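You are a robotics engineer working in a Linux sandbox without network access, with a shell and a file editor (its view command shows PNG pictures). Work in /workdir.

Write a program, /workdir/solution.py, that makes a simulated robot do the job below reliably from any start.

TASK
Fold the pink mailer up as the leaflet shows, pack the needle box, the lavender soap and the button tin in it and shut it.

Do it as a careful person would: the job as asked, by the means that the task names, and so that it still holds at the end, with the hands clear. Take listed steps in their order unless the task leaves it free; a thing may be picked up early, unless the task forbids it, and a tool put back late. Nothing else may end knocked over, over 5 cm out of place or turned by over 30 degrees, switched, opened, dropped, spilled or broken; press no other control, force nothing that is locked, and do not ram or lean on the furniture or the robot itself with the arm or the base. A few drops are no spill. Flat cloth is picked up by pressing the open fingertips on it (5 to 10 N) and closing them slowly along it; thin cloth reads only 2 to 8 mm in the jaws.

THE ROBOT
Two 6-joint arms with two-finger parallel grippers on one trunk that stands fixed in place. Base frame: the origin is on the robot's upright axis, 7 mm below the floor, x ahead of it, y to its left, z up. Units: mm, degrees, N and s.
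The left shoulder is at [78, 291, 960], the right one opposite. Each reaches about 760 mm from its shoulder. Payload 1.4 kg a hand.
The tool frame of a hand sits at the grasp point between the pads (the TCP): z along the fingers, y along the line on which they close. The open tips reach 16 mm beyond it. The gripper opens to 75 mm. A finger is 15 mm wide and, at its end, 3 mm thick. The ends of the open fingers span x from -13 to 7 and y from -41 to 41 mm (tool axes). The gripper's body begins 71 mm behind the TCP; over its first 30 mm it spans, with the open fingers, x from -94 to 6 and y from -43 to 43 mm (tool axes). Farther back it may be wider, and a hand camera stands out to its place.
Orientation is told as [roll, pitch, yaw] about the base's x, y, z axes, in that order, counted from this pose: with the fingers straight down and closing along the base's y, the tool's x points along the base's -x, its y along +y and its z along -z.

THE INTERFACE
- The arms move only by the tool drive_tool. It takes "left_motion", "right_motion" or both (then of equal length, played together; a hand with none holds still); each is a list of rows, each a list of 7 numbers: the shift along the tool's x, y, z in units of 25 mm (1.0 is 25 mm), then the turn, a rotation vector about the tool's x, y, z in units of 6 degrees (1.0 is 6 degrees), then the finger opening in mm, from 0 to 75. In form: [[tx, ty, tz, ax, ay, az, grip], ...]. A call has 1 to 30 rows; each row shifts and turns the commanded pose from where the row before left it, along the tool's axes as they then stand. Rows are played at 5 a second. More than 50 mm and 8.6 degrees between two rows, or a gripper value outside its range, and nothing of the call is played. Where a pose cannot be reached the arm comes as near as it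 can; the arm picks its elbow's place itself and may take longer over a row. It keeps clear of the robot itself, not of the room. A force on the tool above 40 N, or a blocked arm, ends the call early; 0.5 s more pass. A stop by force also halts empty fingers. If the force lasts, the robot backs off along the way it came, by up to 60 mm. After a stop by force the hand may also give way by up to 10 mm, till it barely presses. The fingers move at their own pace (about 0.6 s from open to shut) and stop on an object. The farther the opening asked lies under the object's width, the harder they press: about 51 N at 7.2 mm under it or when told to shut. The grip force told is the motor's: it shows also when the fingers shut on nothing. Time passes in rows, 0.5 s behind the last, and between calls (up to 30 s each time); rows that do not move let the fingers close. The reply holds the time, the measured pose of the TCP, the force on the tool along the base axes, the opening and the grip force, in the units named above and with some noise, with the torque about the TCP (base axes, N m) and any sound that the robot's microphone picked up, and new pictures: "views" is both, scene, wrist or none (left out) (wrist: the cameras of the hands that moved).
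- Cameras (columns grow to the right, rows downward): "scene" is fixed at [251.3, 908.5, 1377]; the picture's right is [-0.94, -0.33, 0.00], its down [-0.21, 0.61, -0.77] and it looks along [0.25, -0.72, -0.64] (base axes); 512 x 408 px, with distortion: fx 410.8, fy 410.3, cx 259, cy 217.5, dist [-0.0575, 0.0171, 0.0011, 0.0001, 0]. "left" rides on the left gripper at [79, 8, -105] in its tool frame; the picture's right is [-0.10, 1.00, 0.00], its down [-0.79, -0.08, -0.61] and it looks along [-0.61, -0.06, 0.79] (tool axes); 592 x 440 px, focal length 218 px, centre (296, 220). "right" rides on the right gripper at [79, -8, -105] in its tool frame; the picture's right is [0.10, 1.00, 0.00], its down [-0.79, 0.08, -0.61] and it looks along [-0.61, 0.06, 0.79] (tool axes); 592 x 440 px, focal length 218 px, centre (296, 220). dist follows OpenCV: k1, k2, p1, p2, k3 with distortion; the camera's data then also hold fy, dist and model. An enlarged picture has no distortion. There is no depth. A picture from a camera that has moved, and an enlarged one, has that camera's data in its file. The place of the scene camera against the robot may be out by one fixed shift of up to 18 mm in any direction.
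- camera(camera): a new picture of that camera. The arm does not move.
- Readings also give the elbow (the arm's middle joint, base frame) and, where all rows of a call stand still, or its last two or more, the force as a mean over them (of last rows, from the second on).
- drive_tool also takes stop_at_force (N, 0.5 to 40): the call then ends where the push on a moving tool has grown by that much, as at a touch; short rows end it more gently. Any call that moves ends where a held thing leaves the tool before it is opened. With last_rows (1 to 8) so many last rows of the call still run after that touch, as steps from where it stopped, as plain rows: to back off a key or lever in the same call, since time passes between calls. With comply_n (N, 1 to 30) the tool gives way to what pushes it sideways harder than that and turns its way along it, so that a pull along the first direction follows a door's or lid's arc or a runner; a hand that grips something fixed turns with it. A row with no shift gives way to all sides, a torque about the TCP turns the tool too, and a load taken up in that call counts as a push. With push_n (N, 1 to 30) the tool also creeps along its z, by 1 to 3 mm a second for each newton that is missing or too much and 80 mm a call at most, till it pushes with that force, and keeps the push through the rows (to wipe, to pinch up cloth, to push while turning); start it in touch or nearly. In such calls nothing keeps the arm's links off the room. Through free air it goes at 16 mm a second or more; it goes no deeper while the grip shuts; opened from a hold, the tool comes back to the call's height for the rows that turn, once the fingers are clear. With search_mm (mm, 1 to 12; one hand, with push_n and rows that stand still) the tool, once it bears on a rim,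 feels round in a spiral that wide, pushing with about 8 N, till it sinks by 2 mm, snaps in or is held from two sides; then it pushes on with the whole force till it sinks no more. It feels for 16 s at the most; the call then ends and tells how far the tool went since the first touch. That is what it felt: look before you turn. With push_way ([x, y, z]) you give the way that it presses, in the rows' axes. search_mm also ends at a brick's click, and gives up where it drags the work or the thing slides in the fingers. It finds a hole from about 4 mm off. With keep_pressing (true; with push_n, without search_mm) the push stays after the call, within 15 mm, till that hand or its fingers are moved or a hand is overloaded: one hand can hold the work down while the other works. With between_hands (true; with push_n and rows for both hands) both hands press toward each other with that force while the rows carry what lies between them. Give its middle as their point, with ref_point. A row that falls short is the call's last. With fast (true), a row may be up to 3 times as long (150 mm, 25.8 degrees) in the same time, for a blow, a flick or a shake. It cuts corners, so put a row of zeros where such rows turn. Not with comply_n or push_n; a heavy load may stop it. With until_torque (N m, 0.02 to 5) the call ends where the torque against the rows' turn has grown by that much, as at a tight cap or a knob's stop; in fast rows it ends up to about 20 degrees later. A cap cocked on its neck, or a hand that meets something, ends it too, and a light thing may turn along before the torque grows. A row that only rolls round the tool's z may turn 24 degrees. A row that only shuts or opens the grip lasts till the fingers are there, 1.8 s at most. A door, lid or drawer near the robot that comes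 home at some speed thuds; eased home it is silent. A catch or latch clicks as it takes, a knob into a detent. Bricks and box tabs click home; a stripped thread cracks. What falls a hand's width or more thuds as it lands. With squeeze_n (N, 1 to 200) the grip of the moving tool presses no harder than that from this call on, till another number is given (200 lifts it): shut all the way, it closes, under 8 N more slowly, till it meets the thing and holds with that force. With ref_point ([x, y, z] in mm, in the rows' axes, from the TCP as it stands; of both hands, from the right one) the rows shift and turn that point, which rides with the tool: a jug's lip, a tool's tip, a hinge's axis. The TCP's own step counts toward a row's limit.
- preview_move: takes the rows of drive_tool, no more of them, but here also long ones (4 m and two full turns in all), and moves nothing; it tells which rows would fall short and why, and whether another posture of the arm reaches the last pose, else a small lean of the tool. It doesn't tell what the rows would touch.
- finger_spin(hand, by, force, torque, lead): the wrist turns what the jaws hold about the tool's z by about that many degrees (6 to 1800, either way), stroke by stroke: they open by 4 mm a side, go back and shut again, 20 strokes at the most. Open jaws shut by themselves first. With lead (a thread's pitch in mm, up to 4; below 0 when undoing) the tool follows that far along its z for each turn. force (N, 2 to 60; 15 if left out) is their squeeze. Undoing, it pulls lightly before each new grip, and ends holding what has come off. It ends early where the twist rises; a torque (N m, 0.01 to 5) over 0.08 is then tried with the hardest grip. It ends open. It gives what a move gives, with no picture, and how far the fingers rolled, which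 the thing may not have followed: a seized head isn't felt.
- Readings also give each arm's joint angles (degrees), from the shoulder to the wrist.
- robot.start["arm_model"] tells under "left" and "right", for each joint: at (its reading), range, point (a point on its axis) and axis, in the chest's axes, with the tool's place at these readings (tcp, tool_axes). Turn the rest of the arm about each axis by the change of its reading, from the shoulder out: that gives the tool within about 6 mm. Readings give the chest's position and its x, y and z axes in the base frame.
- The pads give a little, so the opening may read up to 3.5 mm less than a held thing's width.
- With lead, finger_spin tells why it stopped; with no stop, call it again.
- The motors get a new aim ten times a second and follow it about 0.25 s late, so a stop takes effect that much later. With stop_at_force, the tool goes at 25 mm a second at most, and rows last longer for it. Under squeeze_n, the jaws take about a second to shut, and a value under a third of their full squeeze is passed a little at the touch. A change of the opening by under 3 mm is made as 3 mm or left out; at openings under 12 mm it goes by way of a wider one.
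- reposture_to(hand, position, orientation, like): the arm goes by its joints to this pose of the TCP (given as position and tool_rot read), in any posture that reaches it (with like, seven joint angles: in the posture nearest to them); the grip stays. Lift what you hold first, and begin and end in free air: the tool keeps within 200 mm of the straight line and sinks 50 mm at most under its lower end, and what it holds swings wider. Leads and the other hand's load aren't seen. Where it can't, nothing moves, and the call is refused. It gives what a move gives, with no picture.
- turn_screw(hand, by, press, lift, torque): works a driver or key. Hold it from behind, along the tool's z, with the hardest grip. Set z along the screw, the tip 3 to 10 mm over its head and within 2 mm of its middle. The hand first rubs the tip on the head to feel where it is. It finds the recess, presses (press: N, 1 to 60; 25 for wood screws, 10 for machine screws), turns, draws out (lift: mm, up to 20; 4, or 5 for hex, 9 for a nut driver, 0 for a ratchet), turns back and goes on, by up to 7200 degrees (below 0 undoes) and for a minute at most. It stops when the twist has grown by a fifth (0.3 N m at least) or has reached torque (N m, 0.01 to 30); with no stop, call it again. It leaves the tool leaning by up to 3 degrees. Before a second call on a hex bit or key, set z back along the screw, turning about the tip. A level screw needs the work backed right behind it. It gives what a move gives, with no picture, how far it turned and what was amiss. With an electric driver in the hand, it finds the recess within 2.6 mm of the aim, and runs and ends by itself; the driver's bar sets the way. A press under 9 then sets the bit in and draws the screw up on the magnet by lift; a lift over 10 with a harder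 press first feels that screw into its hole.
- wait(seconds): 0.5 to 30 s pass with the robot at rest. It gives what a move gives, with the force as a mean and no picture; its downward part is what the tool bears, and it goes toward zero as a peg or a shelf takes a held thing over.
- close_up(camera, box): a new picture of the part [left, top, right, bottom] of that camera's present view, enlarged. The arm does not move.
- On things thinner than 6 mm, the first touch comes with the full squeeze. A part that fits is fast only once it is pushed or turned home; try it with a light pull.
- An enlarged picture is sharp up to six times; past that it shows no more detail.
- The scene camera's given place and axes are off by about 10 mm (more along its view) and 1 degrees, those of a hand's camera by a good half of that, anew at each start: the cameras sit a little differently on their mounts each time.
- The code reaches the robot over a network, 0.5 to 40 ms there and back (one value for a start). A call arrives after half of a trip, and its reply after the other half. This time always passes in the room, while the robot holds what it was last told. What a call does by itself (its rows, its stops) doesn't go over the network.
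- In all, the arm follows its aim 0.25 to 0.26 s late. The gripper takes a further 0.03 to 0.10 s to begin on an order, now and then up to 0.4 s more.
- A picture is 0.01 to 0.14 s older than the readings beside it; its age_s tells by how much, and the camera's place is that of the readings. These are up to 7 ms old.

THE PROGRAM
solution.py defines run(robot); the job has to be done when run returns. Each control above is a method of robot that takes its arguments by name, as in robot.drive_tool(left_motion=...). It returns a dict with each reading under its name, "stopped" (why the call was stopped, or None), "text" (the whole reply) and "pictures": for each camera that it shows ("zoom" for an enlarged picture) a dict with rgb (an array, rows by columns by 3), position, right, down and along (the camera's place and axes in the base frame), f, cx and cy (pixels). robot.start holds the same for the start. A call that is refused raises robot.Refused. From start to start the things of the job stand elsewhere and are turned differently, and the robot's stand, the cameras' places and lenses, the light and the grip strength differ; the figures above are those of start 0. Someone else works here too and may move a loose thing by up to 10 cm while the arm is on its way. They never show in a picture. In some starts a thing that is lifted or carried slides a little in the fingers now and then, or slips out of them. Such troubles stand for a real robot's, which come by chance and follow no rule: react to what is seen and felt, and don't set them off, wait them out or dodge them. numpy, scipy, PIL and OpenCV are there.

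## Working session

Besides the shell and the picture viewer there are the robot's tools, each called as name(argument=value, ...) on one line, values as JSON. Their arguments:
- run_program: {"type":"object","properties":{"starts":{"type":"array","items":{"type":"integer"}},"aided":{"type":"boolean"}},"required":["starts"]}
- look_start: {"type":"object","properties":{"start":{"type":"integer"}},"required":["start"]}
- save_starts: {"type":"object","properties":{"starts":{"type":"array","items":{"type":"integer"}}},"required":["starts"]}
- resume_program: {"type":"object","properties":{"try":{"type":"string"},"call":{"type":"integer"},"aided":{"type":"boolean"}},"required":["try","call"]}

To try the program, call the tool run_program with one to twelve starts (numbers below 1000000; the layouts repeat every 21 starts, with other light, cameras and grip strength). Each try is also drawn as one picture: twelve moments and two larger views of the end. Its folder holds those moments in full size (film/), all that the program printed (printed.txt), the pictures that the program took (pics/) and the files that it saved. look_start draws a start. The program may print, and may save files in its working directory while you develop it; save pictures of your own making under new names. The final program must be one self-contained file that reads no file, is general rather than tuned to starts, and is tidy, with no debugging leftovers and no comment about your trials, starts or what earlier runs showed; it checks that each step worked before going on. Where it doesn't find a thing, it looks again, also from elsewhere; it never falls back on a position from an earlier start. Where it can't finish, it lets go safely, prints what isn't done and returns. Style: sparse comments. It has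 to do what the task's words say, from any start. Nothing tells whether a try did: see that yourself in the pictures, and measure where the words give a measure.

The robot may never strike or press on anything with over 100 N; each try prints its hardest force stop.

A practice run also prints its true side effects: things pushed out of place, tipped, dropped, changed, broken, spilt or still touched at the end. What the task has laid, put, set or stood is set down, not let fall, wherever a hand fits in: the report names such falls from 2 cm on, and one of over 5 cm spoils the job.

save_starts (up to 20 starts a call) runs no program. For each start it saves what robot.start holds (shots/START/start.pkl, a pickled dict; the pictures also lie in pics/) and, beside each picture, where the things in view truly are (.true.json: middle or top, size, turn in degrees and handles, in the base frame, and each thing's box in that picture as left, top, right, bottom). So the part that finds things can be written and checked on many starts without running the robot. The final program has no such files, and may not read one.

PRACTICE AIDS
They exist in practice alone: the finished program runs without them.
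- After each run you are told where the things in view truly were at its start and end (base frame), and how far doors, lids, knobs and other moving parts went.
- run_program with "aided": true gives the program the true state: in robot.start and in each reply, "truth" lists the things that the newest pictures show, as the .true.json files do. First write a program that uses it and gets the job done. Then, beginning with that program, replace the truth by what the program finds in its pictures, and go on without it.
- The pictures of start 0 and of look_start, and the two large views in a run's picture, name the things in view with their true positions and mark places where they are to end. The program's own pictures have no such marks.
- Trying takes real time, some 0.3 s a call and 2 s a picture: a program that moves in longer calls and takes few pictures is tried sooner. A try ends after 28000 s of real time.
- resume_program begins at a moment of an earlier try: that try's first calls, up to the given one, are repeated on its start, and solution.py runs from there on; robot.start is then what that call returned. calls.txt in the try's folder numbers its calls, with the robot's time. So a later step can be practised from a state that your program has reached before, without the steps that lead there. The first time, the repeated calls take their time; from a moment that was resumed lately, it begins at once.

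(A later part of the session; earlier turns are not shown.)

```bash
cd /workdir
python3 - <<'E'
s=open('src/70_job.py').read()
a=s.index("        points = [tucking(self.mailer, max(lid");b=s.index("        arm, path = self.choose([[tucking(")
s=s[:a]+'''        points = [tucking(self.mailer, max(lid, least), angle, force=force) for least, angle, force in (
            (8, 76, 3), (9, 92, 5), (10, 106, 6), (10, 119, 7), (12, 120, 7), (29, 120, 5), (46, 120, 3), (62, 120, 3))]
'''+s[b:]
open('src/70_job.py','w').write(s)
s=open('src/55_strokes.py').read()
a=s.index("def tucking(");b=s.index("def pins(")
s=s[:a]+'''def tucking(shape, lid, tuck, gap=0, force=0):
    """A stroke's point with one fingertip on the tuck flap and, once that is bent right in, the other on the lid."""
    shape, tilt = shape.folded({'lid': lid, 'tuck': tuck}), max(lid - 30, 0) * 0.8
    near, (hinge, axes) = shape.on('tuck', 0, 290, -CARD / 2 - gap)[0], shape.on('lid', 0, 129.8, -CARD / 2)
    across = shape.way(0, cos(tilt), sin(tilt))
    grip = min((hinge - near) @ axes[:, 2] / (across @ axes[:, 2]) + 18 * (tuck < 120), 75)
    return dict(at=near + across * grip / 2, grip=grip, options=pinching(across), shape=shape, step=8, steady=6, rows=3,
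                touch=['lid', 'tuck'], push=force * shape.way(0, sin(22), -cos(22)),
                wish=lambda tools: (tools[..., 2] @ shape.way(1, 0) / 0.4) ** 2)


'''+s[b:]
open('src/55_strokes.py','w').write(s)
E
./build.sh exp/e39.py && python3 exp/dry.py
```

```text
   plan [] 14 (0, 'left')
      [  0.   27.4 204.9] z [ 0.3  0.  -1. ] x [-1.   0.  -0.3] [-35.  42.  52.  74.  -9.  36.] 62
      [  0.   22.2 187.3] z [ 0.3  0.  -1. ] x [-1.   0.  -0.3] [-36.  40.  59.  68.  -9.  36.] 69
      [ -0.   21.8 172.1] z [ 0.2  0.  -1. ] x [-1.  -0.  -0.2] [-37.  46.  53.  73.  -6.  35.] 71
      [  0.   23.3 159.2] z [ 0.2  0.  -1. ] x [-1.  -0.  -0.2] [-37.  46.  56.  70.  -6.  35.] 69
      [  0.   27.2 149.4] z [ 0.2  0.  -1. ] x [-1.  -0.  -0.2] [-37.  47.  57.  68.  -6.  36.] 65
      [  0.   16.2 146.6] z [ 0.2  0.  -1. ] x [-1.  -0.  -0.2] [-38.  45.  61.  66.  -6.  35.] 47
      [ -0.    0.4 125.1] z [ 0.2  0.  -1. ] x [-1.  -0.  -0.2] [-39.  43.  69.  60.  -5.  33.] 53
      [ -0.  -10.6 105.2] z [ 0.2  0.2 -1. ] x [-1.   0.  -0.2] [-45.  36.  87.  42.   7.  30.] 56
      [ -0.  -15.1  84.9] z [ 0.2  0.4 -0.9] x [-1.   0.1 -0.2] [-50.  34.  99.  27.  19.  28.] 58
== 579 tuck_in 
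   plan [] 1 (0, 'left')
      [  0.  -21.2 121.2] z [ 0.  0. -1.] x [ 0.5 -0.9  0. ] [-35.  41.  73.  65.   0. -83.] -1
      [ -0.  -31.6  97.8] z [ 0.  0. -1.] x [ 0.5 -0.9  0. ] [-37.  41.  79.  60.   0. -84.] -1
      [  0.  -35.   72.6] z [ 0.  0. -1.] x [ 0.5 -0.9  0. ] [-37.  43.  82.  55.   0. -84.] -1
== 590 press_lid 
dry ok, sim time 34
```

```bash
cd /workdir && sed -i 's/max(lid - 30, 0) \* 0.8/max(lid - 28, 0)/' src/55_strokes.py && ./build.sh exp/e39.py && python3 exp/dry.py | tail -1
```

```text
dry ok, sim time 36
```

resume_program(try="076_start9", call=562, aided=true)

```text
start 9: the program ran to its end; ended at 897 s after 24 calls; force stops 0; side effects: swap box flap is still touched; picture: runs/078_start9/film.png
truly, at the start (base frame, mm): pink mailer middle [438.0, -27.0, 732.0], turned -31.0 degrees; needle box middle [362.0, -337.0, 746.0], turned 101.0 degrees; pink mailer inside top [440.0, -24.0, 733.0], turned -31.0 degrees; lavender soap middle [268.0, -349.0, 747.0], turned 92.0 degrees; button tin middle [457.0, -325.0, 747.0], turned 97.0 degrees; narrow cream board middle [362.0, -337.0, 734.0], turned 97.0 degrees; pink mailer left front ear middle [287.0, -43.0, 732.0], turned to -0.0 degrees (shut 90.0, open 0.0); pink mailer left wall top middle [288.0, 64.0, 732.0], turned to 0.0 degrees (shut 90.0, open 0.0); pink mailer left outer wall middle [322.0, 43.0, 732.0], turned to -0.0 degrees (shut 90.0, open 0.0); pink mailer left inner wall middle [255.0, 84.0, 732.0], turned to 0.0 degrees (shut 90.0, open 0.0); pink mailer front wall middle [389.0, -107.0, 732.0], turned to 0.0 degrees (shut 90.0, open 0.0); pink mailer left back ear middle [383.0, 113.0, 732.0], turned to 0.0 degrees (shut 90.0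, open 0.0); pink mailer right front ear middle [493.0, -168.0, 732.0], turned to -0.0 degrees (shut 90.0, open 0.0); pink mailer back wall middle [486.0, 52.0, 732.0], turned to -0.0 degrees (shut 90.0, open 0.0); pink mailer left lid wing middle [436.0, 189.0, 732.0], turned to 0.0 degrees (shut 90.0, open 0.0); pink mailer right outer wall middle [553.0, -98.0, 732.0], turned to -0.0 degrees (shut 90.0, open 0.0)
truly, at the end (base frame, mm): pink mailer middle [428.0, 31.0, 732.0], turned -73.0 degrees; needle box middle [414.0, 82.0, 741.0], turned -163.0 degrees; pink mailer inside top [432.0, 32.0, 733.0], turned -73.0 degrees; lavender soap middle [447.0, -20.0, 742.0], turned -163.0 degrees; button tin middle [425.0, 26.0, 742.0], turned -153.0 degrees; pink mailer tuck flap middle [385.0, 18.0, 874.0], turned to 77.8 degrees (shut 90.0, open 0.0); pink mailer right lid wing middle [453.0, -53.0, 829.0], turned to 89.0 degrees (shut 90.0, open 0.0); pink mailer right wall top middle [456.0, -60.0, 805.0], turned to 93.7 degrees (shut 90.0, open 0.0); pink mailer right front ear middle [426.0, -69.0, 767.0], turned to 89.5 degrees (shut 90.0, open 0.0); pink mailer right outer wall middle [457.0, -63.0, 769.0], turned to 89.7 degrees (shut 90.0, open 0.0); pink mailer lid middle [447.0, 37.0, 847.0], turned to 38.8 degrees (shut 90.0, open 0.0); pink mailer left lid wing middle [403.0, 111.0, 829.0], turned to 96.1 degrees (shut 90.0, open 0.0); pink mailer front wall middle [374.0, 14.0, 768.0], turned to 90.3 degrees (shut 90.0, open 0.0); pink mailer left wall top middle [400.0, 122.0, 805.0], turned to 88.0 degrees (shut 90.0, open 0.0); pink mailer back wall middle [481.0, 47.0, 768.0], turned to 91.0 degrees (shut 90.0, open 0.0); pink mailer left front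 ear middle [370.0, 113.0, 767.0], turned to 89.5 degrees (shut 90.0, open 0.0)
truly, parts that move: pink mailer left front ear turns from 90 (shut) to 0 (open) degrees: -0 at the start, -0 to 89.5 on the way, 89.5 at the end; pink mailer left wall top turns from 90 (shut) to 0 (open) degrees: 0 at the start, 0 to 88 on the way, 88 at the end; pink mailer left outer wall turns from 90 (shut) to 0 (open) degrees: -0 at the start, -0 to 89.6 on the way, 89.6 at the end; pink mailer left inner wall turns from 90 (shut) to 0 (open) degrees: 0 at the start, 0 to 91.4 on the way, 91.4 at the end; pink mailer front wall turns from 90 (shut) to 0 (open) degrees: 0 at the start, 0 to 90.3 on the way, 90.3 at the end; pink mailer left back ear turns from 90 (shut) to 0 (open) degrees: 0 at the start, 0 to 0 on the way, 0 at the end; pink mailer right front ear turns from 90 (shut) to 0 (open) degrees: -0 at the start, -0 to 89.5 on the way, 89.5 at the end; pink mailer back wall turns from 90 (shut) to 0 (open) degrees: -0 at the start, -0 to 91.1 on the way, 91 at the end
   plan [] 19 (0, 'left')
566 .g1.00 l -3,27,206 e -3,-0,1 F 5,6,2 w62.1 [411, 27, 732] y-71 front=90 back=91 lid=7 tuck=60 w-=96 o-=90 t-=88 i-=91 fe+=90 w+=88 o+=90 t+=95 i+=86
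568 .g0.66 l -4,24,181 e -4,2,-7 F 5,5,3 w69.2 lid=10 tuck=83
570 .g0.54 l -2,22,168 e -2,-0,-4 F -6,-5,0 w69.2 lid=13 tuck=93
572 .g0.46 l -3,23,155 e -3,0,-4 F 1,-1,4 w69.2 lid=16 tuck=105
574 .g0.43 l -3,24,147 e -3,-3,-2 F 0,-2,4 w65.4 lid=18 tuck=113
576 .g0.34 l -2,18,142 e -2,2,-4 F 5,5,2 w46.1 [420, 31, 732] y-73 lid=24 tuck=114
578 .g0.45 l -3,1,130 e -3,1,4 F 6,4,4 w52.3 lid=38 tuck=103
580 .g0.47 l -3,-16,106 e -3,-3,-1 F 4,2,1 w52.3 lid=56 tuck=99 fe-=90
582 .g0.48 l -4,-25,85 e -4,-6,-2 F -0,-1,4 w52.3 lid=70 tuck=92
== 586 tuck_in [428, 31, 732] y-73 lid=39 tuck=78 w+=89
```

```bash
cd /workdir
python3 - <<'E'
s=open('src/70_job.py').read()
s=s.replace("        arm, path = self.choose([[tucking(self.mailer, lid, tuck, 22), tucking(self.mailer, lid, tuck), *points]])\n","        points = [tucking(self.mailer, lid, tuck, 22), tucking(self.mailer, lid, tuck), *points]\n        _, arm, path = self.prepare([points], ridge_pins(self.mailer))\n")
s=s.replace("(8, 76, 3), (9, 92, 5), (10, 106, 6), (10, 119, 7), (12, 120, 7), (29, 120, 5), (46, 120, 3), (62, 120, 3))]","(11, 76, 2), (14, 92, 3), (18, 108, 3), (24, 120, 3), (36, 123, 3), (46, 125, 3), (55, 125, 3), (63, 122, 3))]")
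s=s.replace("        self.rig.move(arm, dict(grip=75, push=0 * Z, rows=4), dict(at=arm.aim[0] + 60 * Z))","        self.rig.move(arm, dict(grip=75, push=0 * Z, rows=4), dict(at=arm.aim[0] + 90 * Z))")
open('src/70_job.py','w').write(s)
s=open('src/55_strokes.py').read()
s=s.replace("push=force * shape.way(0, sin(22), -cos(22))","push=force * shape.way(0, sin(18 + lid / 2), -cos(18 + lid / 2))")
s=s.replace("shape.on('tuck', 0, 290,","shape.on('tuck', 0, 291,")
s=s.replace("shape.at(s * 89, -15, HEIGHT + 2)","shape.at(s * 92, -22, HEIGHT + 2)").replace("touch=side_panels(s)) for s in (-1, 1)]","touch=[*side_panels(s), ('wing', s)]) for s in (-1, 1)]")
open('src/55_strokes.py','w').write(s)
E
./build.sh exp/e39.py && python3 exp/dry.py
```

```text
   plan [12, 15] 11 (0, 'left', False)
      [  0.   26.9 205.3] z [ 0.3  0.  -1. ] x [-1.   0.  -0.3] [-35.  42.  52.  74.  -9.  36.] 63
      [  0.   16.  183.7] z [ 0.2  0.  -1. ] x [-1.  -0.  -0.2] [-38.  45.  52.  75.  -6.  35.] 70
      [  0.   13.5 165.4] z [ 0.2  0.  -1. ] x [-1.  -0.  -0.2] [-38.  44.  58.  70.  -6.  34.] 73
      [  0.   13.4 147. ] z [ 0.2  0.  -1. ] x [-1.  -0.  -0.2] [-38.  44.  62.  66.  -6.  34.] 72
      [  0.    4.  131.2] z [ 0.1  0.  -1. ] x [-1.   0.  -0.1] [-40.  48.  58.  69.  -3.  33.] 52
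      [ -0.   -4.  116.4] z [ 0.1  0.1 -1. ] x [-1.   0.  -0.1] [-44.  43.  72.  57.   5.  30.] 52
      [  0.   -9.3 105. ] z [ 0.1  0.3 -0.9] x [-1.   0.  -0.1] [-48.  39.  83.  45.  14.  27.] 51
      [ -0.  -13.5  94.5] z [ 0.1  0.5 -0.9] x [-1.   0.  -0.1] [-51.  37.  91.  36.  23.  25.] 51
      [  0.  -17.8  84.9] z [ 0.1  0.6 -0.8] x [-1.   0.  -0.1] [-55.  38.  97.  28.  31.  24.] 52
== 578 tuck_in 
   plan [] 1 (0, 'left')
      [  0.  -21.2 121.2] z [ 0.  0. -1.] x [ 0.5 -0.9  0. ] [-35.  41.  73.  65.   0. -83.] -1
      [ -0.  -31.6  97.8] z [ 0.  0. -1.] x [ 0.5 -0.9  0. ] [-37.  41.  79.  60.   0. -84.] -1
      [  0.  -35.   72.6] z [ 0.  0. -1.] x [ 0.5 -0.9  0. ] [-37.  43.  82.  55.   0. -84.] -1
== 590 press_lid 
dry ok, sim time 35
```

resume_program(try="076_start9", call=562, aided=true)

```text
start 9: the program ran to its end; ended at 898 s after 24 calls; force stops 0; side effects: swap box right roll is still touched; picture: runs/079_start9/film.png
truly, at the start (base frame, mm): pink mailer middle [438.0, -27.0, 732.0], turned -31.0 degrees; needle box middle [362.0, -337.0, 746.0], turned 101.0 degrees; pink mailer inside top [440.0, -24.0, 733.0], turned -31.0 degrees; lavender soap middle [268.0, -349.0, 747.0], turned 92.0 degrees; button tin middle [457.0, -325.0, 747.0], turned 97.0 degrees; narrow cream board middle [362.0, -337.0, 734.0], turned 97.0 degrees; pink mailer left front ear middle [287.0, -43.0, 732.0], turned to -0.0 degrees (shut 90.0, open 0.0); pink mailer left wall top middle [288.0, 64.0, 732.0], turned to 0.0 degrees (shut 90.0, open 0.0); pink mailer left outer wall middle [322.0, 43.0, 732.0], turned to -0.0 degrees (shut 90.0, open 0.0); pink mailer left inner wall middle [255.0, 84.0, 732.0], turned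 to 0.0 degrees (shut 90.0, open 0.0); pink mailer front wall middle [389.0, -107.0, 732.0], turned to 0.0 degrees (shut 90.0, open 0.0); pink mailer left back ear middle [383.0, 113.0, 732.0], turned to 0.0 degrees (shut 90.0, open 0.0); pink mailer right front ear middle [493.0, -168.0, 732.0], turned to -0.0 degrees (shut 90.0, open 0.0); pink mailer back wall middle [486.0, 52.0, 732.0], turned to -0.0 degrees (shut 90.0, open 0.0); pink mailer left lid wing middle [436.0, 189.0, 732.0], turned to 0.0 degrees (shut 90.0, open 0.0); pink mailer right outer wall middle [553.0, -98.0, 732.0], turned to -0.0 degrees (shut 90.0, open 0.0)
truly, at the end (base frame, mm): pink mailer middle [411.0, 27.0, 732.0], turned -71.0 degrees; needle box middle [398.0, 78.0, 741.0], turned -161.0 degrees; lavender soap middle [435.0, -22.0, 742.0], turned -160.0 degrees; button tin middle [411.0, 24.0, 742.0], turned -151.0 degrees; pink mailer tuck flap middle [389.0, 19.0, 904.0], turned to 65.8 degrees (shut 90.0, open 0.0); pink mailer right wall top middle [442.0, -63.0, 805.0], turned to 94.9 degrees (shut 90.0, open 0.0); pink mailer right lid wing middle [447.0, -53.0, 843.0], turned to 89.0 degrees (shut 90.0, open 0.0); pink mailer right front ear middle [412.0, -73.0, 767.0], turned to 89.5 degrees (shut 90.0, open 0.0); pink mailer right outer wall middle [443.0, -66.0, 769.0], turned to 89.7 degrees (shut 90.0, open 0.0); pink mailer right inner wall middle [441.0, -60.0, 768.0], turned to 85.5 degrees (shut 90.0, open 0.0); pink mailer lid middle [441.0, 38.0, 855.0], turned to 23.4 degrees (shut 90.0, open 0.0); pink mailer front wall middle [357.0, 8.0, 768.0], turned to 89.5 degrees (shut 90.0, open 0.0); pink mailer left lid wing middle [391.0, 109.0, 843.0], turned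 to 96.1 degrees (shut 90.0, open 0.0); pink mailer back wall middle [463.0, 45.0, 768.0], turned to 91.0 degrees (shut 90.0, open 0.0); pink mailer left wall top middle [379.0, 117.0, 805.0], turned to 87.9 degrees (shut 90.0, open 0.0); pink mailer left inner wall middle [381.0, 113.0, 769.0], turned to 91.6 degrees (shut 90.0, open 0.0)
truly, parts that move: pink mailer left front ear turns from 90 (shut) to 0 (open) degrees: -0 at the start, -0 to 89.5 on the way, 89.5 at the end; pink mailer left wall top turns from 90 (shut) to 0 (open) degrees: 0 at the start, 0 to 88 on the way, 87.9 at the end; pink mailer left outer wall turns from 90 (shut) to 0 (open) degrees: -0 at the start, -0 to 89.6 on the way, 89.6 at the end; pink mailer left inner wall turns from 90 (shut) to 0 (open) degrees: 0 at the start, 0 to 91.6 on the way, 91.6 at the end; pink mailer front wall turns from 90 (shut) to 0 (open) degrees: 0 at the start, 0 to 89.8 on the way, 89.5 at the end; pink mailer left back ear turns from 90 (shut) to 0 (open) degrees: 0 at the start, 0 to 0 on the way, 0 at the end; pink mailer right front ear turns from 90 (shut) to 0 (open) degrees: -0 at the start, -0 to 89.5 on the way, 89.5 at the end; pink mailer back wall turns from 90 (shut) to 0 (open) degrees: -0 at the start, -0 to 91 on the way, 91 at the end
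   plan [12, 15] 11 (0, 'left', False)
565 .g1.00 l -5,25,205 e -5,-2,0 F 6,6,2 w63.1 [411, 27, 732] y-71 front=90 back=91 lid=7 tuck=61 w-=96 o-=90 t-=88 i-=91 fe+=90 w+=88 o+=90 t+=95 i+=86
567 .g0.88 l -2,17,182 e -2,1,-1 F -7,-4,-2 w70.1 lid=11 tuck=78
569 .g0.72 l -3,13,162 e -3,-1,-4 F 7,4,3 w73.2 lid=16 tuck=94
571 .g0.68 l -3,11,145 e -3,-3,-2 F 3,1,3 w73.2 lid=21 tuck=104
573 .g0.81 l -2,3,134 e -2,-1,3 F -6,-5,1 w50.1 lid=28 tuck=114
575 .g1.30 l -2,-1,131 e -2,3,14 F 5,3,7 w51.6 lid=30
   ## STOP 14 stopped in row 3 (left hand): the held thing left the tool; the commanded pose is now the measured one
578 .g1.66 l -3,-9,115 e -3,0,10 F -1,-2,4 w50.6 lid=45 w+=96
580 .g1.82 l -3,-14,98 e -3,-1,4 F 3,-2,4 w51.0 back=89 lid=58 w+=97
582 .g1.83 l -3,-17,86 e -3,1,2 F -0,-5,6 w51.0 lid=67 fe-=90 w+=99
== 586 tuck_in back=91 lid=23 tuck=66 w+=89
```

```bash
cd /workdir
python3 - <<'E'
s=open('src/70_job.py').read()
a=s.index("        points = [tucking(self.mailer, lid, tuck, 22)");b=s.index("    def press_lid(self):")
s=s[:a]+'''        points = [tucking(self.mailer, lid, tuck, 22), tucking(self.mailer, lid, tuck), *points,
                  *[lowering(self.mailer, *values) for values in ((64, 14, 68), (78, 8, 75), (90, 8, 75))]]
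        _, arm, path = self.prepare([points], ridge_pins(self.mailer))
        self.approach(arm, path[0])
        self.guide(arm, path[1:-2], squeeze_n=30)
        self.let_go()
        self.guide(arm, path[-2:])
        self.rig.move(arm, dict(push=0 * Z, rows=3), dict(at=arm.aim[0] - 70 * arm.aim[1][:, 2]))

'''+s[b:]
open('src/70_job.py','w').write(s)
s=open('src/55_strokes.py').read()
s=s.replace("def pins(",'''def lowering(shape, lid, tilt, grip):
    """A stroke's point with the rear fingertip on the lid and the other one out in front of the mailer."""
    shape, across = shape.folded({'lid': lid, 'tuck': 180 - lid}), shape.way(0, cos(tilt), sin(tilt))
    return dict(tucking(shape, lid, 180 - lid), at=shape.on('lid', 0, 190, -CARD / 2)[0] - across * grip / 2, grip=grip,
                options=pinching(across), push=-4 * Z, touch=['lid', 'tuck', 'front'], alone=True)


def pins(''',1)
open('src/55_strokes.py','w').write(s)
E
sed -i "s/if H.mailer\['tuck'\]>95: step/if H.mailer['tuck']>85: step/" exp/e39.py; echo "    if not DRY: robot.wait(seconds=20);peek(H,'later')" >> exp/e39.py
./build.sh exp/e39.py && python3 exp/dry.py | tail -11
```

```text
      [  0.  -17.8  84.9] z [ 0.1  0.6 -0.8] x [-1.   0.  -0.1] [-55.  38.  97.  28.  31.  24.] 52
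      [ -0.  -31.7  91.8] z [ 0.1  0.2 -1. ] x [-1.   0.  -0.1] [-49.  39.  85.  46.  11.  25.] 68
      [ -0.  -40.7  80.9] z [ 0.1  0.1 -1. ] x [-1.   0.  -0.1] [-48.  41.  83.  48.   5.  26.] 75
      [ -0.  -42.1  68.4] z [ 0.1  0.1 -1. ] x [-1.   0.  -0.1] [-48.  42.  84.  46.   5.  25.] 75
== 582 tuck_in 
   plan [] 1 (0, 'left')
      [  0.  -21.2 121.2] z [ 0.  0. -1.] x [ 0.5 -0.9  0. ] [-35.  41.  73.  65.   0. -83.] -1
      [ -0.  -31.6  97.8] z [ 0.  0. -1.] x [ 0.5 -0.9  0. ] [-37.  41.  79.  60.   0. -84.] -1
      [  0.  -35.   72.6] z [ 0.  0. -1.] x [ 0.5 -0.9  0. ] [-37.  43.  82.  55.   0. -84.] -1
== 594 press_lid 
dry ok, sim time 41
```

```bash
cd /workdir && python3 - <<'E'
s=open('src/20_arm.py').read()
s=s.replace("""            more, grip, spot = point.get('push', push) - push, point.get('grip', grip), point.get('spot', spot)
""","""            more, opening, spot = point.get('push', push) - push, point.get('grip', grip), point.get('spot', spot)
""")
s=s.replace("""            for _ in range(count):
                tip, axes, push""","""            for grip in np.linspace(grip if 'evenly' in point else opening, opening, count + 1)[1:]:
                tip, axes, push""")
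s=s.replace("at, axes, push, spot, grip, step and rows.","at, axes, push, spot, grip, evenly, step and rows.")
open('src/20_arm.py','w').write(s)
s=open('src/55_strokes.py').read()
s=s.replace("touch=['lid', 'tuck'], push=force","evenly=True, touch=['lid', 'tuck'], push=force")
open('src/55_strokes.py','w').write(s)
E
./build.sh exp/e39.py && python3 exp/dry.py | tail -1
```

```text
dry ok, sim time 41
```

resume_program(try="076_start9", call=562, aided=true)

```text
start 9: the program ran to its end; ended at 937 s after 46 calls; force stops 0; side effects: none; picture: runs/080_start9/film.png
truly, at the start (base frame, mm): pink mailer middle [438.0, -27.0, 732.0], turned -31.0 degrees; needle box middle [362.0, -337.0, 746.0], turned 101.0 degrees; pink mailer inside top [440.0, -24.0, 733.0], turned -31.0 degrees; lavender soap middle [268.0, -349.0, 747.0], turned 92.0 degrees; button tin middle [457.0, -325.0, 747.0], turned 97.0 degrees; narrow cream board middle [362.0, -337.0, 734.0], turned 97.0 degrees; pink mailer left front ear middle [287.0, -43.0, 732.0], turned to -0.0 degrees (shut 90.0, open 0.0); pink mailer left wall top middle [288.0, 64.0, 732.0], turned to 0.0 degrees (shut 90.0, open 0.0); pink mailer left outer wall middle [322.0, 43.0, 732.0], turned to -0.0 degrees (shut 90.0, open 0.0); pink mailer left inner wall middle [255.0, 84.0, 732.0], turned to 0.0 degrees (shut 90.0, open 0.0); pink mailer front wall middle [389.0, -107.0, 732.0], turned to 0.0 degrees (shut 90.0, open 0.0); pink mailer left back ear middle [383.0, 113.0, 732.0], turned to 0.0 degrees (shut 90.0, open 0.0); pink mailer right front ear middle [493.0, -168.0, 732.0], turned to -0.0 degrees (shut 90.0, open 0.0); pink mailer back wall middle [486.0, 52.0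, 732.0], turned to -0.0 degrees (shut 90.0, open 0.0); pink mailer left lid wing middle [436.0, 189.0, 732.0], turned to 0.0 degrees (shut 90.0, open 0.0); pink mailer right outer wall middle [553.0, -98.0, 732.0], turned to -0.0 degrees (shut 90.0, open 0.0)
truly, at the end (base frame, mm): pink mailer lid middle [411.0, 27.0, 802.0], turned to 91.4 degrees (shut 90.0, open 0.0); pink mailer tuck flap middle [360.0, 9.0, 767.0], turned to 88.3 degrees (shut 90.0, open 0.0); pink mailer front wall middle [357.0, 8.0, 768.0], turned to 89.3 degrees (shut 90.0, open 0.0); pink mailer left wall top middle [380.0, 117.0, 805.0], turned to 88.0 degrees (shut 90.0, open 0.0); pink mailer right wall top middle [442.0, -63.0, 805.0], turned to 94.8 degrees (shut 90.0, open 0.0); pink mailer left lid wing middle [385.0, 107.0, 776.0], turned to 96.1 degrees (shut 90.0, open 0.0); pink mailer back wall middle [463.0, 45.0, 768.0], turned to 91.0 degrees (shut 90.0, open 0.0); pink mailer left inner wall middle [381.0, 113.0, 769.0], turned to 91.5 degrees (shut 90.0, open 0.0); pink mailer right inner wall middle [441.0, -60.0, 768.0], turned to 85.5 degrees (shut 90.0, open 0.0); pink mailer left outer wall middle [378.0, 120.0, 769.0], turned to 89.6 degrees (shut 90.0, open 0.0); pink mailer right outer wall middle [443.0, -66.0, 769.0], turned to 89.7 degrees (shut 90.0, open 0.0); narrow cream board middle [362.0, -337.0, 734.0], turned 97.0 degrees
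truly, parts that move: pink mailer left front ear turns from 90 (shut) to 0 (open) degrees: -0 at the start, -0 to 89.5 on the way, 89.5 at the end; pink mailer left wall top turns from 90 (shut) to 0 (open) degrees: 0 at the start, 0 to 88 on the way, 88 at the end; pink mailer left outer wall turns from 90 (shut) to 0 (open) degrees: -0 at the start, -0 to 89.6 on the way, 89.6 at the end; pink mailer left inner wall turns from 90 (shut) to 0 (open) degrees: 0 at the start, 0 to 91.5 on the way, 91.5 at the end; pink mailer front wall turns from 90 (shut) to 0 (open) degrees: 0 at the start, 0 to 89.8 on the way, 89.3 at the end; pink mailer left back ear turns from 90 (shut) to 0 (open) degrees: 0 at the start, 0 to 0 on the way, 0 at the end; pink mailer right front ear turns from 90 (shut) to 0 (open) degrees: -0 at the start, -0 to 89.5 on the way, 89.5 at the end; pink mailer back wall turns from 90 (shut) to 0 (open) degrees: -0 at the start, -0 to 91 on the way, 91 at the end
   plan [23, 27] 22 (0, 'left', False)
565 .g1.00 l -3,26,205 e -3,-1,-0 F 7,7,3 w63.1 [411, 27, 732] y-71 front=90 back=91 lid=7 tuck=61 w-=96 o-=90 t-=88 i-=91 fe+=90 w+=88 o+=90 t+=95 i+=86
567 .g0.91 l -2,17,183 e -2,1,-1 F -5,-3,-1 w68.6 lid=12 tuck=77
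569 .g0.71 l -3,15,162 e -3,1,-4 F 7,4,3 w71.6 lid=15 tuck=96
571 .g0.61 l -3,12,144 e -3,-1,-3 F 5,2,3 w71.8 lid=21 tuck=106
573 .g0.80 l -2,4,136 e -2,0,4 F -6,-5,2 w49.7 lid=26 tuck=114
575 .g1.31 l -2,-1,131 e -2,3,15 F 5,3,7 w50.6 lid=30
577 .g1.60 l -2,-10,113 e -2,-0,8 F 1,-0,4 w49.7 back=89 lid=48 w+=96
579 .g1.81 l -2,-15,99 e -2,-1,5 F 4,-2,4 w49.7 lid=58
581 .g1.77 l -1,-17,85 e -1,1,-0 F -0,-1,4 w52.3 lid=67 fe-=90 w+=100
583 .g1.63 l -1,-25,88 e -1,6,-4 F -4,-1,4 w68.1 lid=65 tuck=106
586 .g1.04 l -1,-33,82 e -1,8,1 F -6,-1,3 w75.0 back=91 lid=74 tuck=103 w+=89
588 .g1.01 l -0,-37,68 e -0,5,-1 F 0,1,4 w75.0 lid=88 tuck=91
== 592 tuck_in 
   plan [] 0 (0, 'right')
596 .g1.00 r 2,-38,74 e 2,-3,-1 F -0,0,3  
598 .g0.92 r 2,-38,70 e 2,-3,-3 F -1,2,8  lid=91 tuck=88
600 .g0.87 r 2,-39,69 e 2,-4,-4 F -1,3,13  
== 604 press_lid 
== 607 later
```

```bash
cd /workdir
git init -q . 2>/dev/null; printf 'runs\nshots\nv\nstart*\n*.pkl\n__pycache__\n' > .gitignore; git add -A >/dev/null 2>&1; git commit -qm "chain works" 2>&1 | tail -1; ls runs/080_start9/film; python3 mont.py v/a.png 3 1 $(ls runs/080_start9/pics/*.png | tail -3)
```

```text
bash: line 478: git: command not found
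00_878s.png
01_878s.png
02_903s.png
03_903s.png
04_903s.png
05_916s.png
06_916s.png
07_937s.png
08_937s.png
09_937s.png
10_937s.png
11_937s.png
```

View /workdir/v/a.png

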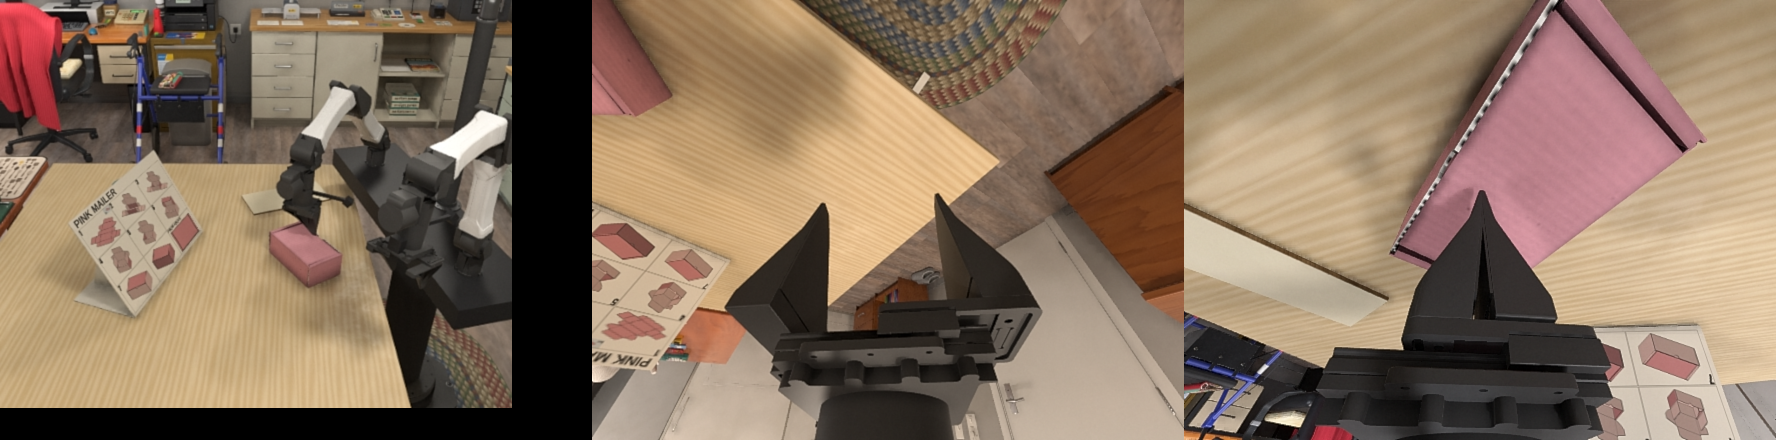

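```bash
cd /workdir && rm -f .gitignore; mkdir -p bak/080 && cp src/*.py bak/080/; cat exp/lay.py exp/off.py; python3 - <<'E'
import json,glob
for f in sorted(glob.glob('/workdir/shots/2/pics/*true.json'))[:1]:
    d=json.load(open(f));print(type(d), [ (t['name']) for t in (d if isinstance(d,list) else d['things'])])
    for t in (d if isinstance(d,list) else d['things']):
        if 'mailer' not in t['name']: print(t)
E
```

```text
exec(open('/workdir/exp/off.py').read())
import json
ims=[]
for n in range(20):
    r=_R();r.start=pickle.load(open(f'/workdir/shots/{n}/start.pkl','rb'));rig=Rig(r);T={}
    for f in glob.glob(f'/workdir/shots/{n}/pics/*.true.json'):
        t=json.load(open(f));T.update({x['name']:x for x in (t if isinstance(t,list) else t['things'])})
    z=T['pink mailer']['centre'][2];v=View(r.start['pictures']['scene'],rig)
    x,y=np.meshgrid(np.arange(950,50,-3.),np.arange(700,-500,-3.),indexing='ij');px=v.project(np.dstack([x,y,0*x+z])).astype(np.float32)
    im=cv2.remap(v.rgb[...,::-1].copy(),px[...,0],px[...,1],cv2.INTER_LINEAR)
    P=lambda x,y:(int((700-y)/3),int((950-x)/3))
    for s in(300,-300): cv2.circle(im,P(60,s),520//3,(255,0,0),1)
    cv2.line(im,P(185,420),P(185,-420),(0,0,255),1);cv2.drawMarker(im,P(400,0),(0,0,0));cv2.putText(im,f"{n} {T['pink mailer']['yaw']:.0f}",(5,20),0,.6,(0,255,255),2);ims.append(im)
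grid(ims,4)
exec(open('/tmp/l.py').read())
import glob
class _R: pass
def offline(run,state='cal'):
    d=glob.glob(f'/workdir/runs/{run:03d}_*')[0]
    r=_R();r.start=pickle.load(open('/workdir/shots/0/start.pkl','rb'));rig=Rig(r)
    return rig,load_state(rig,f'{d}/{state}.state'),d
def grid(ims,cols,name='/workdir/v/a.png',scale=1):
    h=max(i.shape[0] for i in ims);w=max(i.shape[1] for i in ims);o=np.zeros((h*((len(ims)+cols-1)//cols),w*cols,3),np.uint8)
    for k,i in enumerate(ims): o[k//cols*h:k//cols*h+i.shape[0],k%cols*w:k%cols*w+i.shape[1]]=i
    cv2.imwrite(name,cv2.resize(o,None,fx=scale,fy=scale,interpolation=cv2.INTER_AREA))
<class 'dict'> ['pink mailer', 'needle box', 'pink mailer inside', 'lavender soap', 'button tin', 'pink mailer front wall', 'pink mailer back wall', 'pink mailer right outer wall', 'pink mailer left outer wall', 'pink mailer right front ear', 'pink mailer right back ear', 'pink mailer left front ear', 'pink mailer left back ear', 'pink mailer right wall top', 'pink mailer left wall top', 'pink mailer lid']
{'name': 'needle box', 'centre': [606.0, 18.0, 750.0], 'size': [85.0, 45.0, 16.0], 'yaw': -10.0, 'tilt': 0, 'foot_top_z': [742.0, 758.0], 'box': [141, 266, 170, 290]}
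{'name': 'lavender soap', 'centre': [628.0, 111.0, 750.0], 'size': [75.0, 50.0, 17.0], 'yaw': -19.0, 'tilt': 0, 'foot_top_z': [742.0, 759.0]}
{'name': 'button tin', 'centre': [583.0, -74.0, 750.0], 'size': [51.0, 51.0, 17.0], 'yaw': -14.0, 'tilt': 0, 'foot_top_z': [742.0, 759.0], 'box': [102, 271, 132, 291]}
```

```bash
cd /workdir && ./build.sh && python3 exp/lay.py && python3 - <<'E'
import json,glob
for n in range(20):
    T={}
    for f in glob.glob(f'/workdir/shots/{n}/pics/*.true.json'):
        t=json.load(open(f));T.update({x['name']:x for x in t['things']})
    m=T['pink mailer'];print(n,[int(c) for c in m['centre']],int(m['yaw']),*[(k[0],*[int(c) for c in T[k]['centre'][:2]]) for k in('needle box','lavender soap','button tin') if k in T],[k for k in T if 'mailer' not in k and k not in('needle box','lavender soap','button tin','narrow cream board')])
E
```

```text
0 [424, 273, 748] -23 ('n', 448, -164) ('l', 536, -198) ('b', 359, -130) []
1 [431, 182, 750] -70 ('n', 375, -245) ('l', 340, -157) ('b', 411, -333) []
2 [360, 378, 735] -66 ('n', 606, 18) ('l', 628, 111) ('b', 583, -74) []
3 [438, 219, 732] -35 ('n', 556, -175) ('l', 649, -195) ('b', 464, -155) []
4 [402, 229, 751] -148 ('n', 359, -264) ('l', 338, -171) ('b', 379, -357) []
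5 [447, 288, 740] -128 ('n', 536, -220) ('l', 622, -261) ('b', 450, -180) []
6 [423, 362, 743] -53 ('n', 594, -40) ('l', 608, -134) ('b', 580, 54) []
7 [356, 199, 740] -69 ('n', 564, -96) ('l', 641, -39) ('b', 488, -152) []
8 [448, 91, 747] -105 ('n', 539, -342) ('l', 477, -414) ('b', 601, -270) []
9 [438, -27, 732] -31 ('n', 362, -337) ('l', 268, -349) ('b', 457, -325) []
10 [462, 71, 737] -97 ('n', 512, -295) ('l', 601, -326) ('b', 422, -263) []
11 [363, 178, 736] -151 ('n', 429, -196) ('l', 336, -175) ('b', 521, -217) []
12 [401, 77, 746] -139 ('n', 497, -351) ('l', 502, -256) ('b', 492, -446) []
13 [427, 121, 751] -63 ('n', 382, -280) ('l', 289, -296) ('b', 476, -264) []
14 [331, 326, 745] -72 ('n', 515, -26) ('l', 609, -39) ('b', 421, -12) []
15 [299, 142, 750] -65 ('n', 433, -287) ('l', 398, -375) ('b', 468, -199) []
16 [457, 249, 733] 156 ('n', 520, -233) ('l', 492, -142) ('b', 547, -325) []
17 [473, 138, 741] -36 ('n', 463, -274) ('l', 475, -368) ('b', 451, -179) []
18 [460, 276, 736] -99 ('n', 513, -128) ('l', 606, -147) ('b', 420, -110) []
19 [446, 123, 751] -93 ('n', 478, -289) ('l', 411, -222) ('b', 545, -357) []
```

View /workdir/v/a.png

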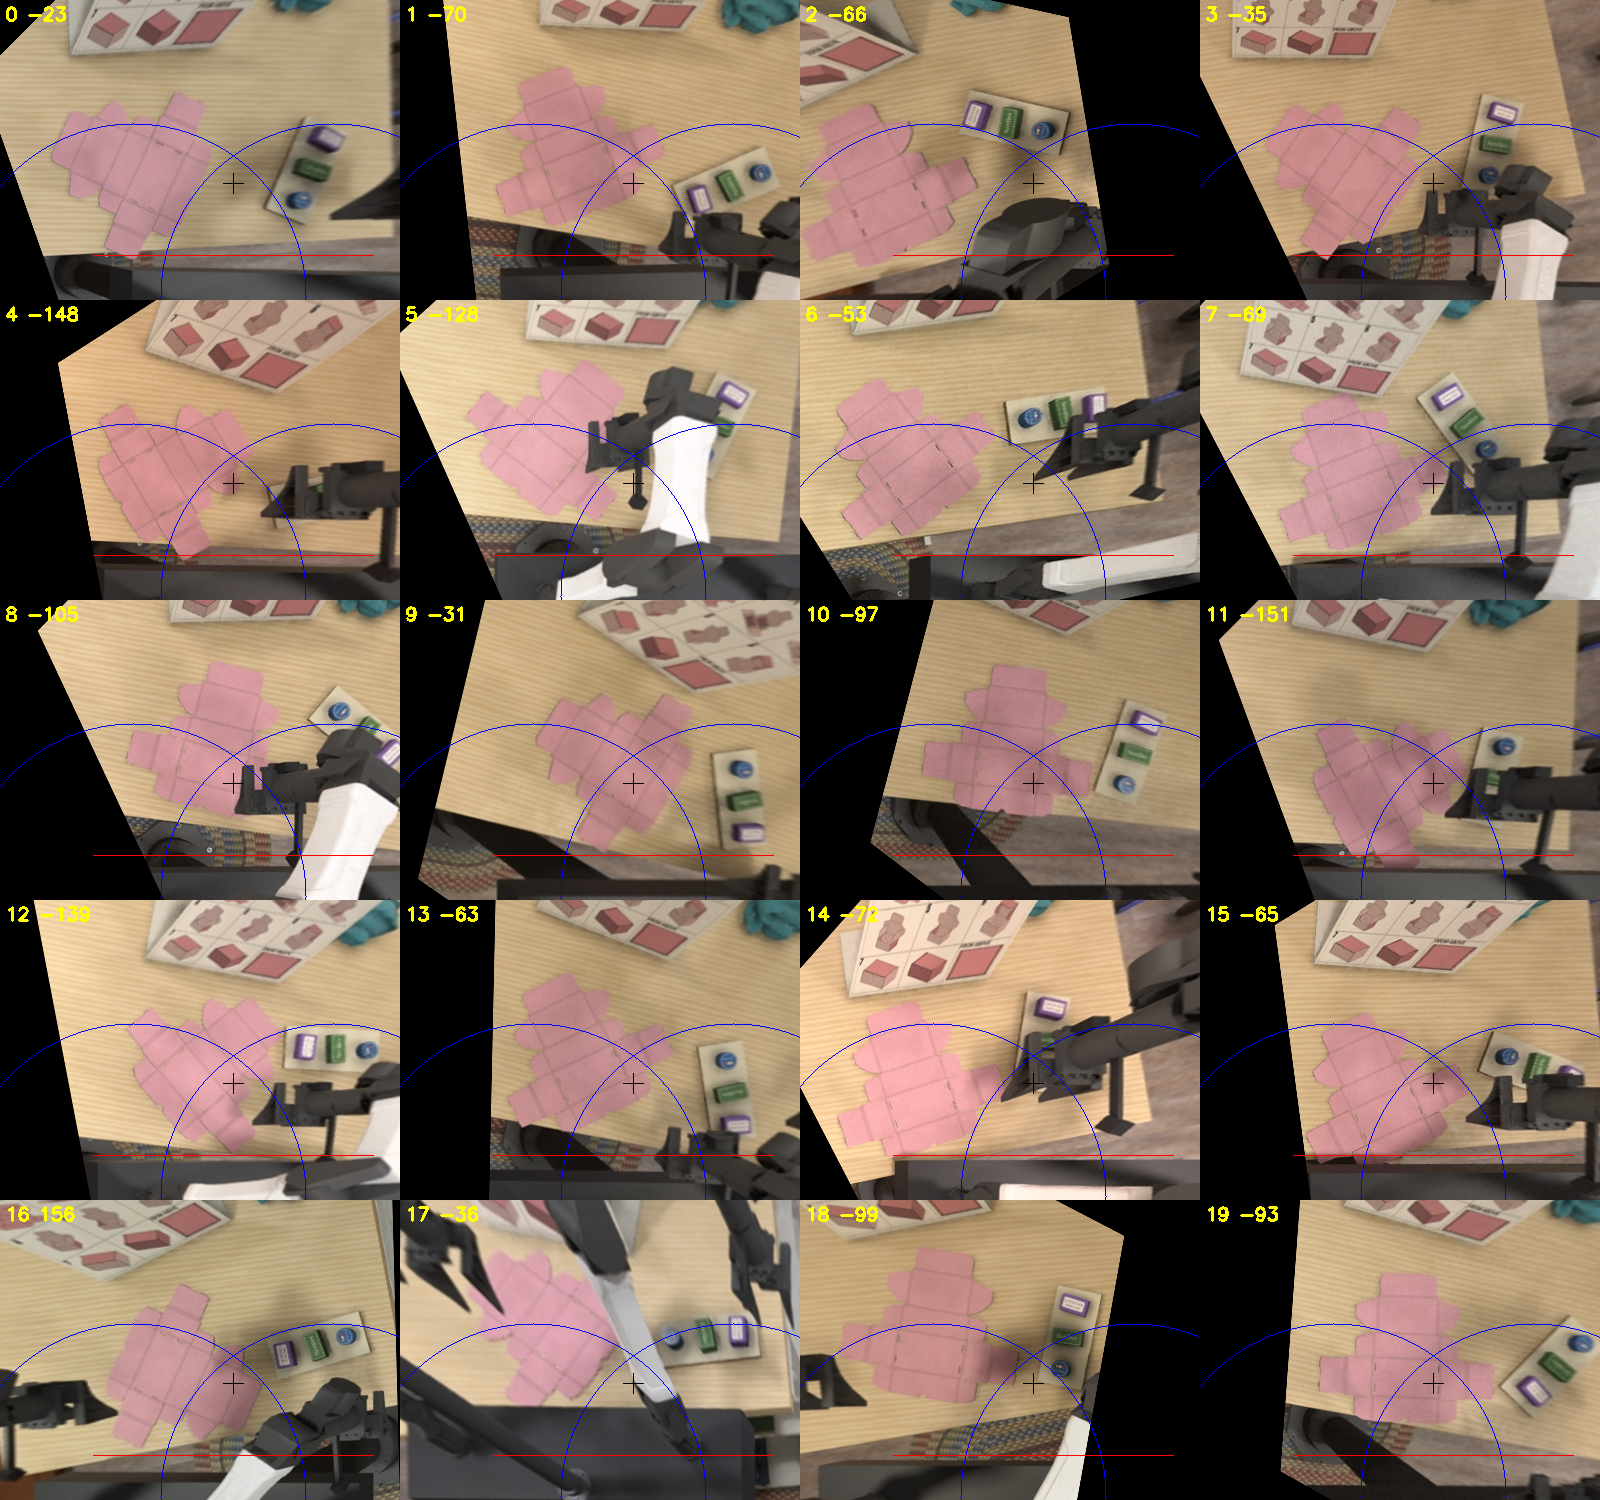

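```bash
cd /workdir && grep -h "^==" runs/0{39,40,53,54,55,56,61,68}_start9/printed.txt | cut -c1-130 | head -40; cat exp/e35.py | head -20
```

```text
== state start_lid call 49
== state start_front call 57
== state fold_front call 66
== state start_front call 58
== state fold_front call 67
== state raise_back call 76
== state fold_back call 85
== 89 fold_front front=93 fe-=-14 fe+=-14
== 106 raise_back [437, -32, 732] y-26 front=76 back=39 lid=21
== 117 tow44- [395, 46, 732] y-105 front=73
== 148 fold_back 
== 142 fold_back back=74 lid=-37 be-=-14 be+=-14
== 166 fold_earb1 [400, 59, 732] y-103 lid=-43 be+=13 w+=-1 o+=-1
== 188 fold_earf1 
== 215 fold_earb- be-=91
== 238 fold_earf- fe-=8
== 175 fold_earf1 lid=-37
== 209 fold_earb1 
== 230 fold_earf- fe-=82
== 251 fold_earb- [397, 47, 732] y-104 be-=79
== 264 start_side- [397, 47, 732] y-104 front=84 back=74 lid=-38 fe-=82 be-=79 i-=29 fe+=68 be+=82
== 277 start_side1 i+=25
== state squeezed call 299
== 306 roll_side1 
== 293 raise_side1 [397, 47, 732] y-104 front=76 back=73 fe-=82 be-=79 fe+=79 be+=82 o+=44 t+=4 i+=33
== 326 roll_side1 [397, 47, 732] y-102 lid=-38 o+=86 t+=34 i+=88
== 326 roll_side1 [400, 42, 732] y-101 
== 344 raise_side- [400, 41, 732] y-101 back=88 be-=84 o-=41 i-=40
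== 362 roll_side- 
== 370 parked 
== state tray call 370
def run(robot):
    rig,H,m=resume(robot,'061_start9/raise_side1')
    for s in(1,-1):
        if s<0: step(H,'raise_side',s,dry={('outer',s):48,('top',s):3,('inner',s):38},quiet=1)
        step(H,'roll_side',s,dry={('outer',s):90,('top',s):85,('inner',s):95,'back':84});print(rig.clicks)
        if H.mailer['top',s]<70: return
    for a in rig.arms: H.park(a)
    peek(H,'parked');keep(H,'tray')
```

```bash
cd /workdir && cat > exp/maps.py <<'E'
exec(open('/workdir/exp/feas.py').read())
import sys
S={};F={}
def add(name,args,after):
    S[name+''.join(str(a)[0] for a in args)]=(name,args,dict(F));F.update(after)
add('start_lid',(),{'lid':16});add('start_front',(),{'front':18});add('fold_front',(),{'front':82});add('raise_back',(),{'back':39,'lid':21,'front':76})
add('fold_back',(),{'back':74,'lid':-37})
for w,s in(('front',1),('back',1),('front',-1),('back',-1)): add('fold_ear',(w,s),{(w+' ear',s):80,'front':84})
for s in(1,-1): add('start_side',(s,),{('inner',s):28})
G=dict(F)
for order,tag in(((1,-1),''),((-1,1),'x')):
    F=dict(G)
    for s in order:
        add('raise_side',(s,),{('outer',s):44,('top',s):4,('inner',s):36});S['raise_side'+str(s)[0]+tag+'_']=S.pop('raise_side'+str(s)[0])
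        add('roll_side',(s,),{('outer',s):90,('top',s):90,('inner',s):90,'front':88,'back':88,('front ear',s):90,('back ear',s):90});S['roll_side'+str(s)[0]+tag+'_']=S.pop('roll_side'+str(s)[0])
add('fold_tuck',(),{'tuck':58})
for s in(1,-1): add('start_wing',(s,),{('wing',s):50});add('fold_wing',(s,),{('wing',s):92})
add('raise_lid',(),{'lid':6});add('tuck_in',(),{})
XS=(340,380,420,460);YS=(-60,0,60,120,180,240,300);WS=range(30,-166,-15)
if __name__=='__main__':
    os.makedirs('/workdir/maps',exist_ok=True)
    for k in (sys.argv[1:] or S):
        n,a,f=S[k];t=time.time();ws=[w for w in WS if (w>=-90 if n in('start_lid','start_front','fold_front','raise_back') else w<=-30)]
        P=[(x,y,w) for y in YS for x in XS for w in ws]
        with multiprocessing.get_context('fork').Pool(2) as pool: R=dict(zip(P,pool.map(_one,[(n,p,f,a) for p in P],4)))
        pickle.dump(R,open(f'/workdir/maps/{k}.pkl','wb'))
        open(f'/workdir/maps/{k}.txt','w').write(f'{k} yaw {ws[0]}..{ws[-1]} x {XS} {time.time()-t:.0f}s\n'+''.join(f'{y:4} '+'|'.join(''.join((lambda c:'.' if '-' in c else (str(max(int(c[:3]),0)//10) if c[3]=='l' else 'abcdefghi'[max(int(c[:3]),0)//10]))(R[x,y,w]) for w in ws) for x in XS)+'\n' for y in YS))
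E
cat > exp/e41.py <<'E'
def run(robot):
    t=time.time();rig,H,m=fresh(robot);print('real',round(time.time()-t),[a.offsets for a in rig.arms])
E
./build.sh exp/e41.py; cp /tmp/l.py /tmp/l_maps.py; (OMP_NUM_THREADS=1 OPENBLAS_NUM_THREADS=1 nice python3 exp/maps.py > /tmp/maps.log 2>&1 &) ; sleep 3
```

```text
(no output)
```

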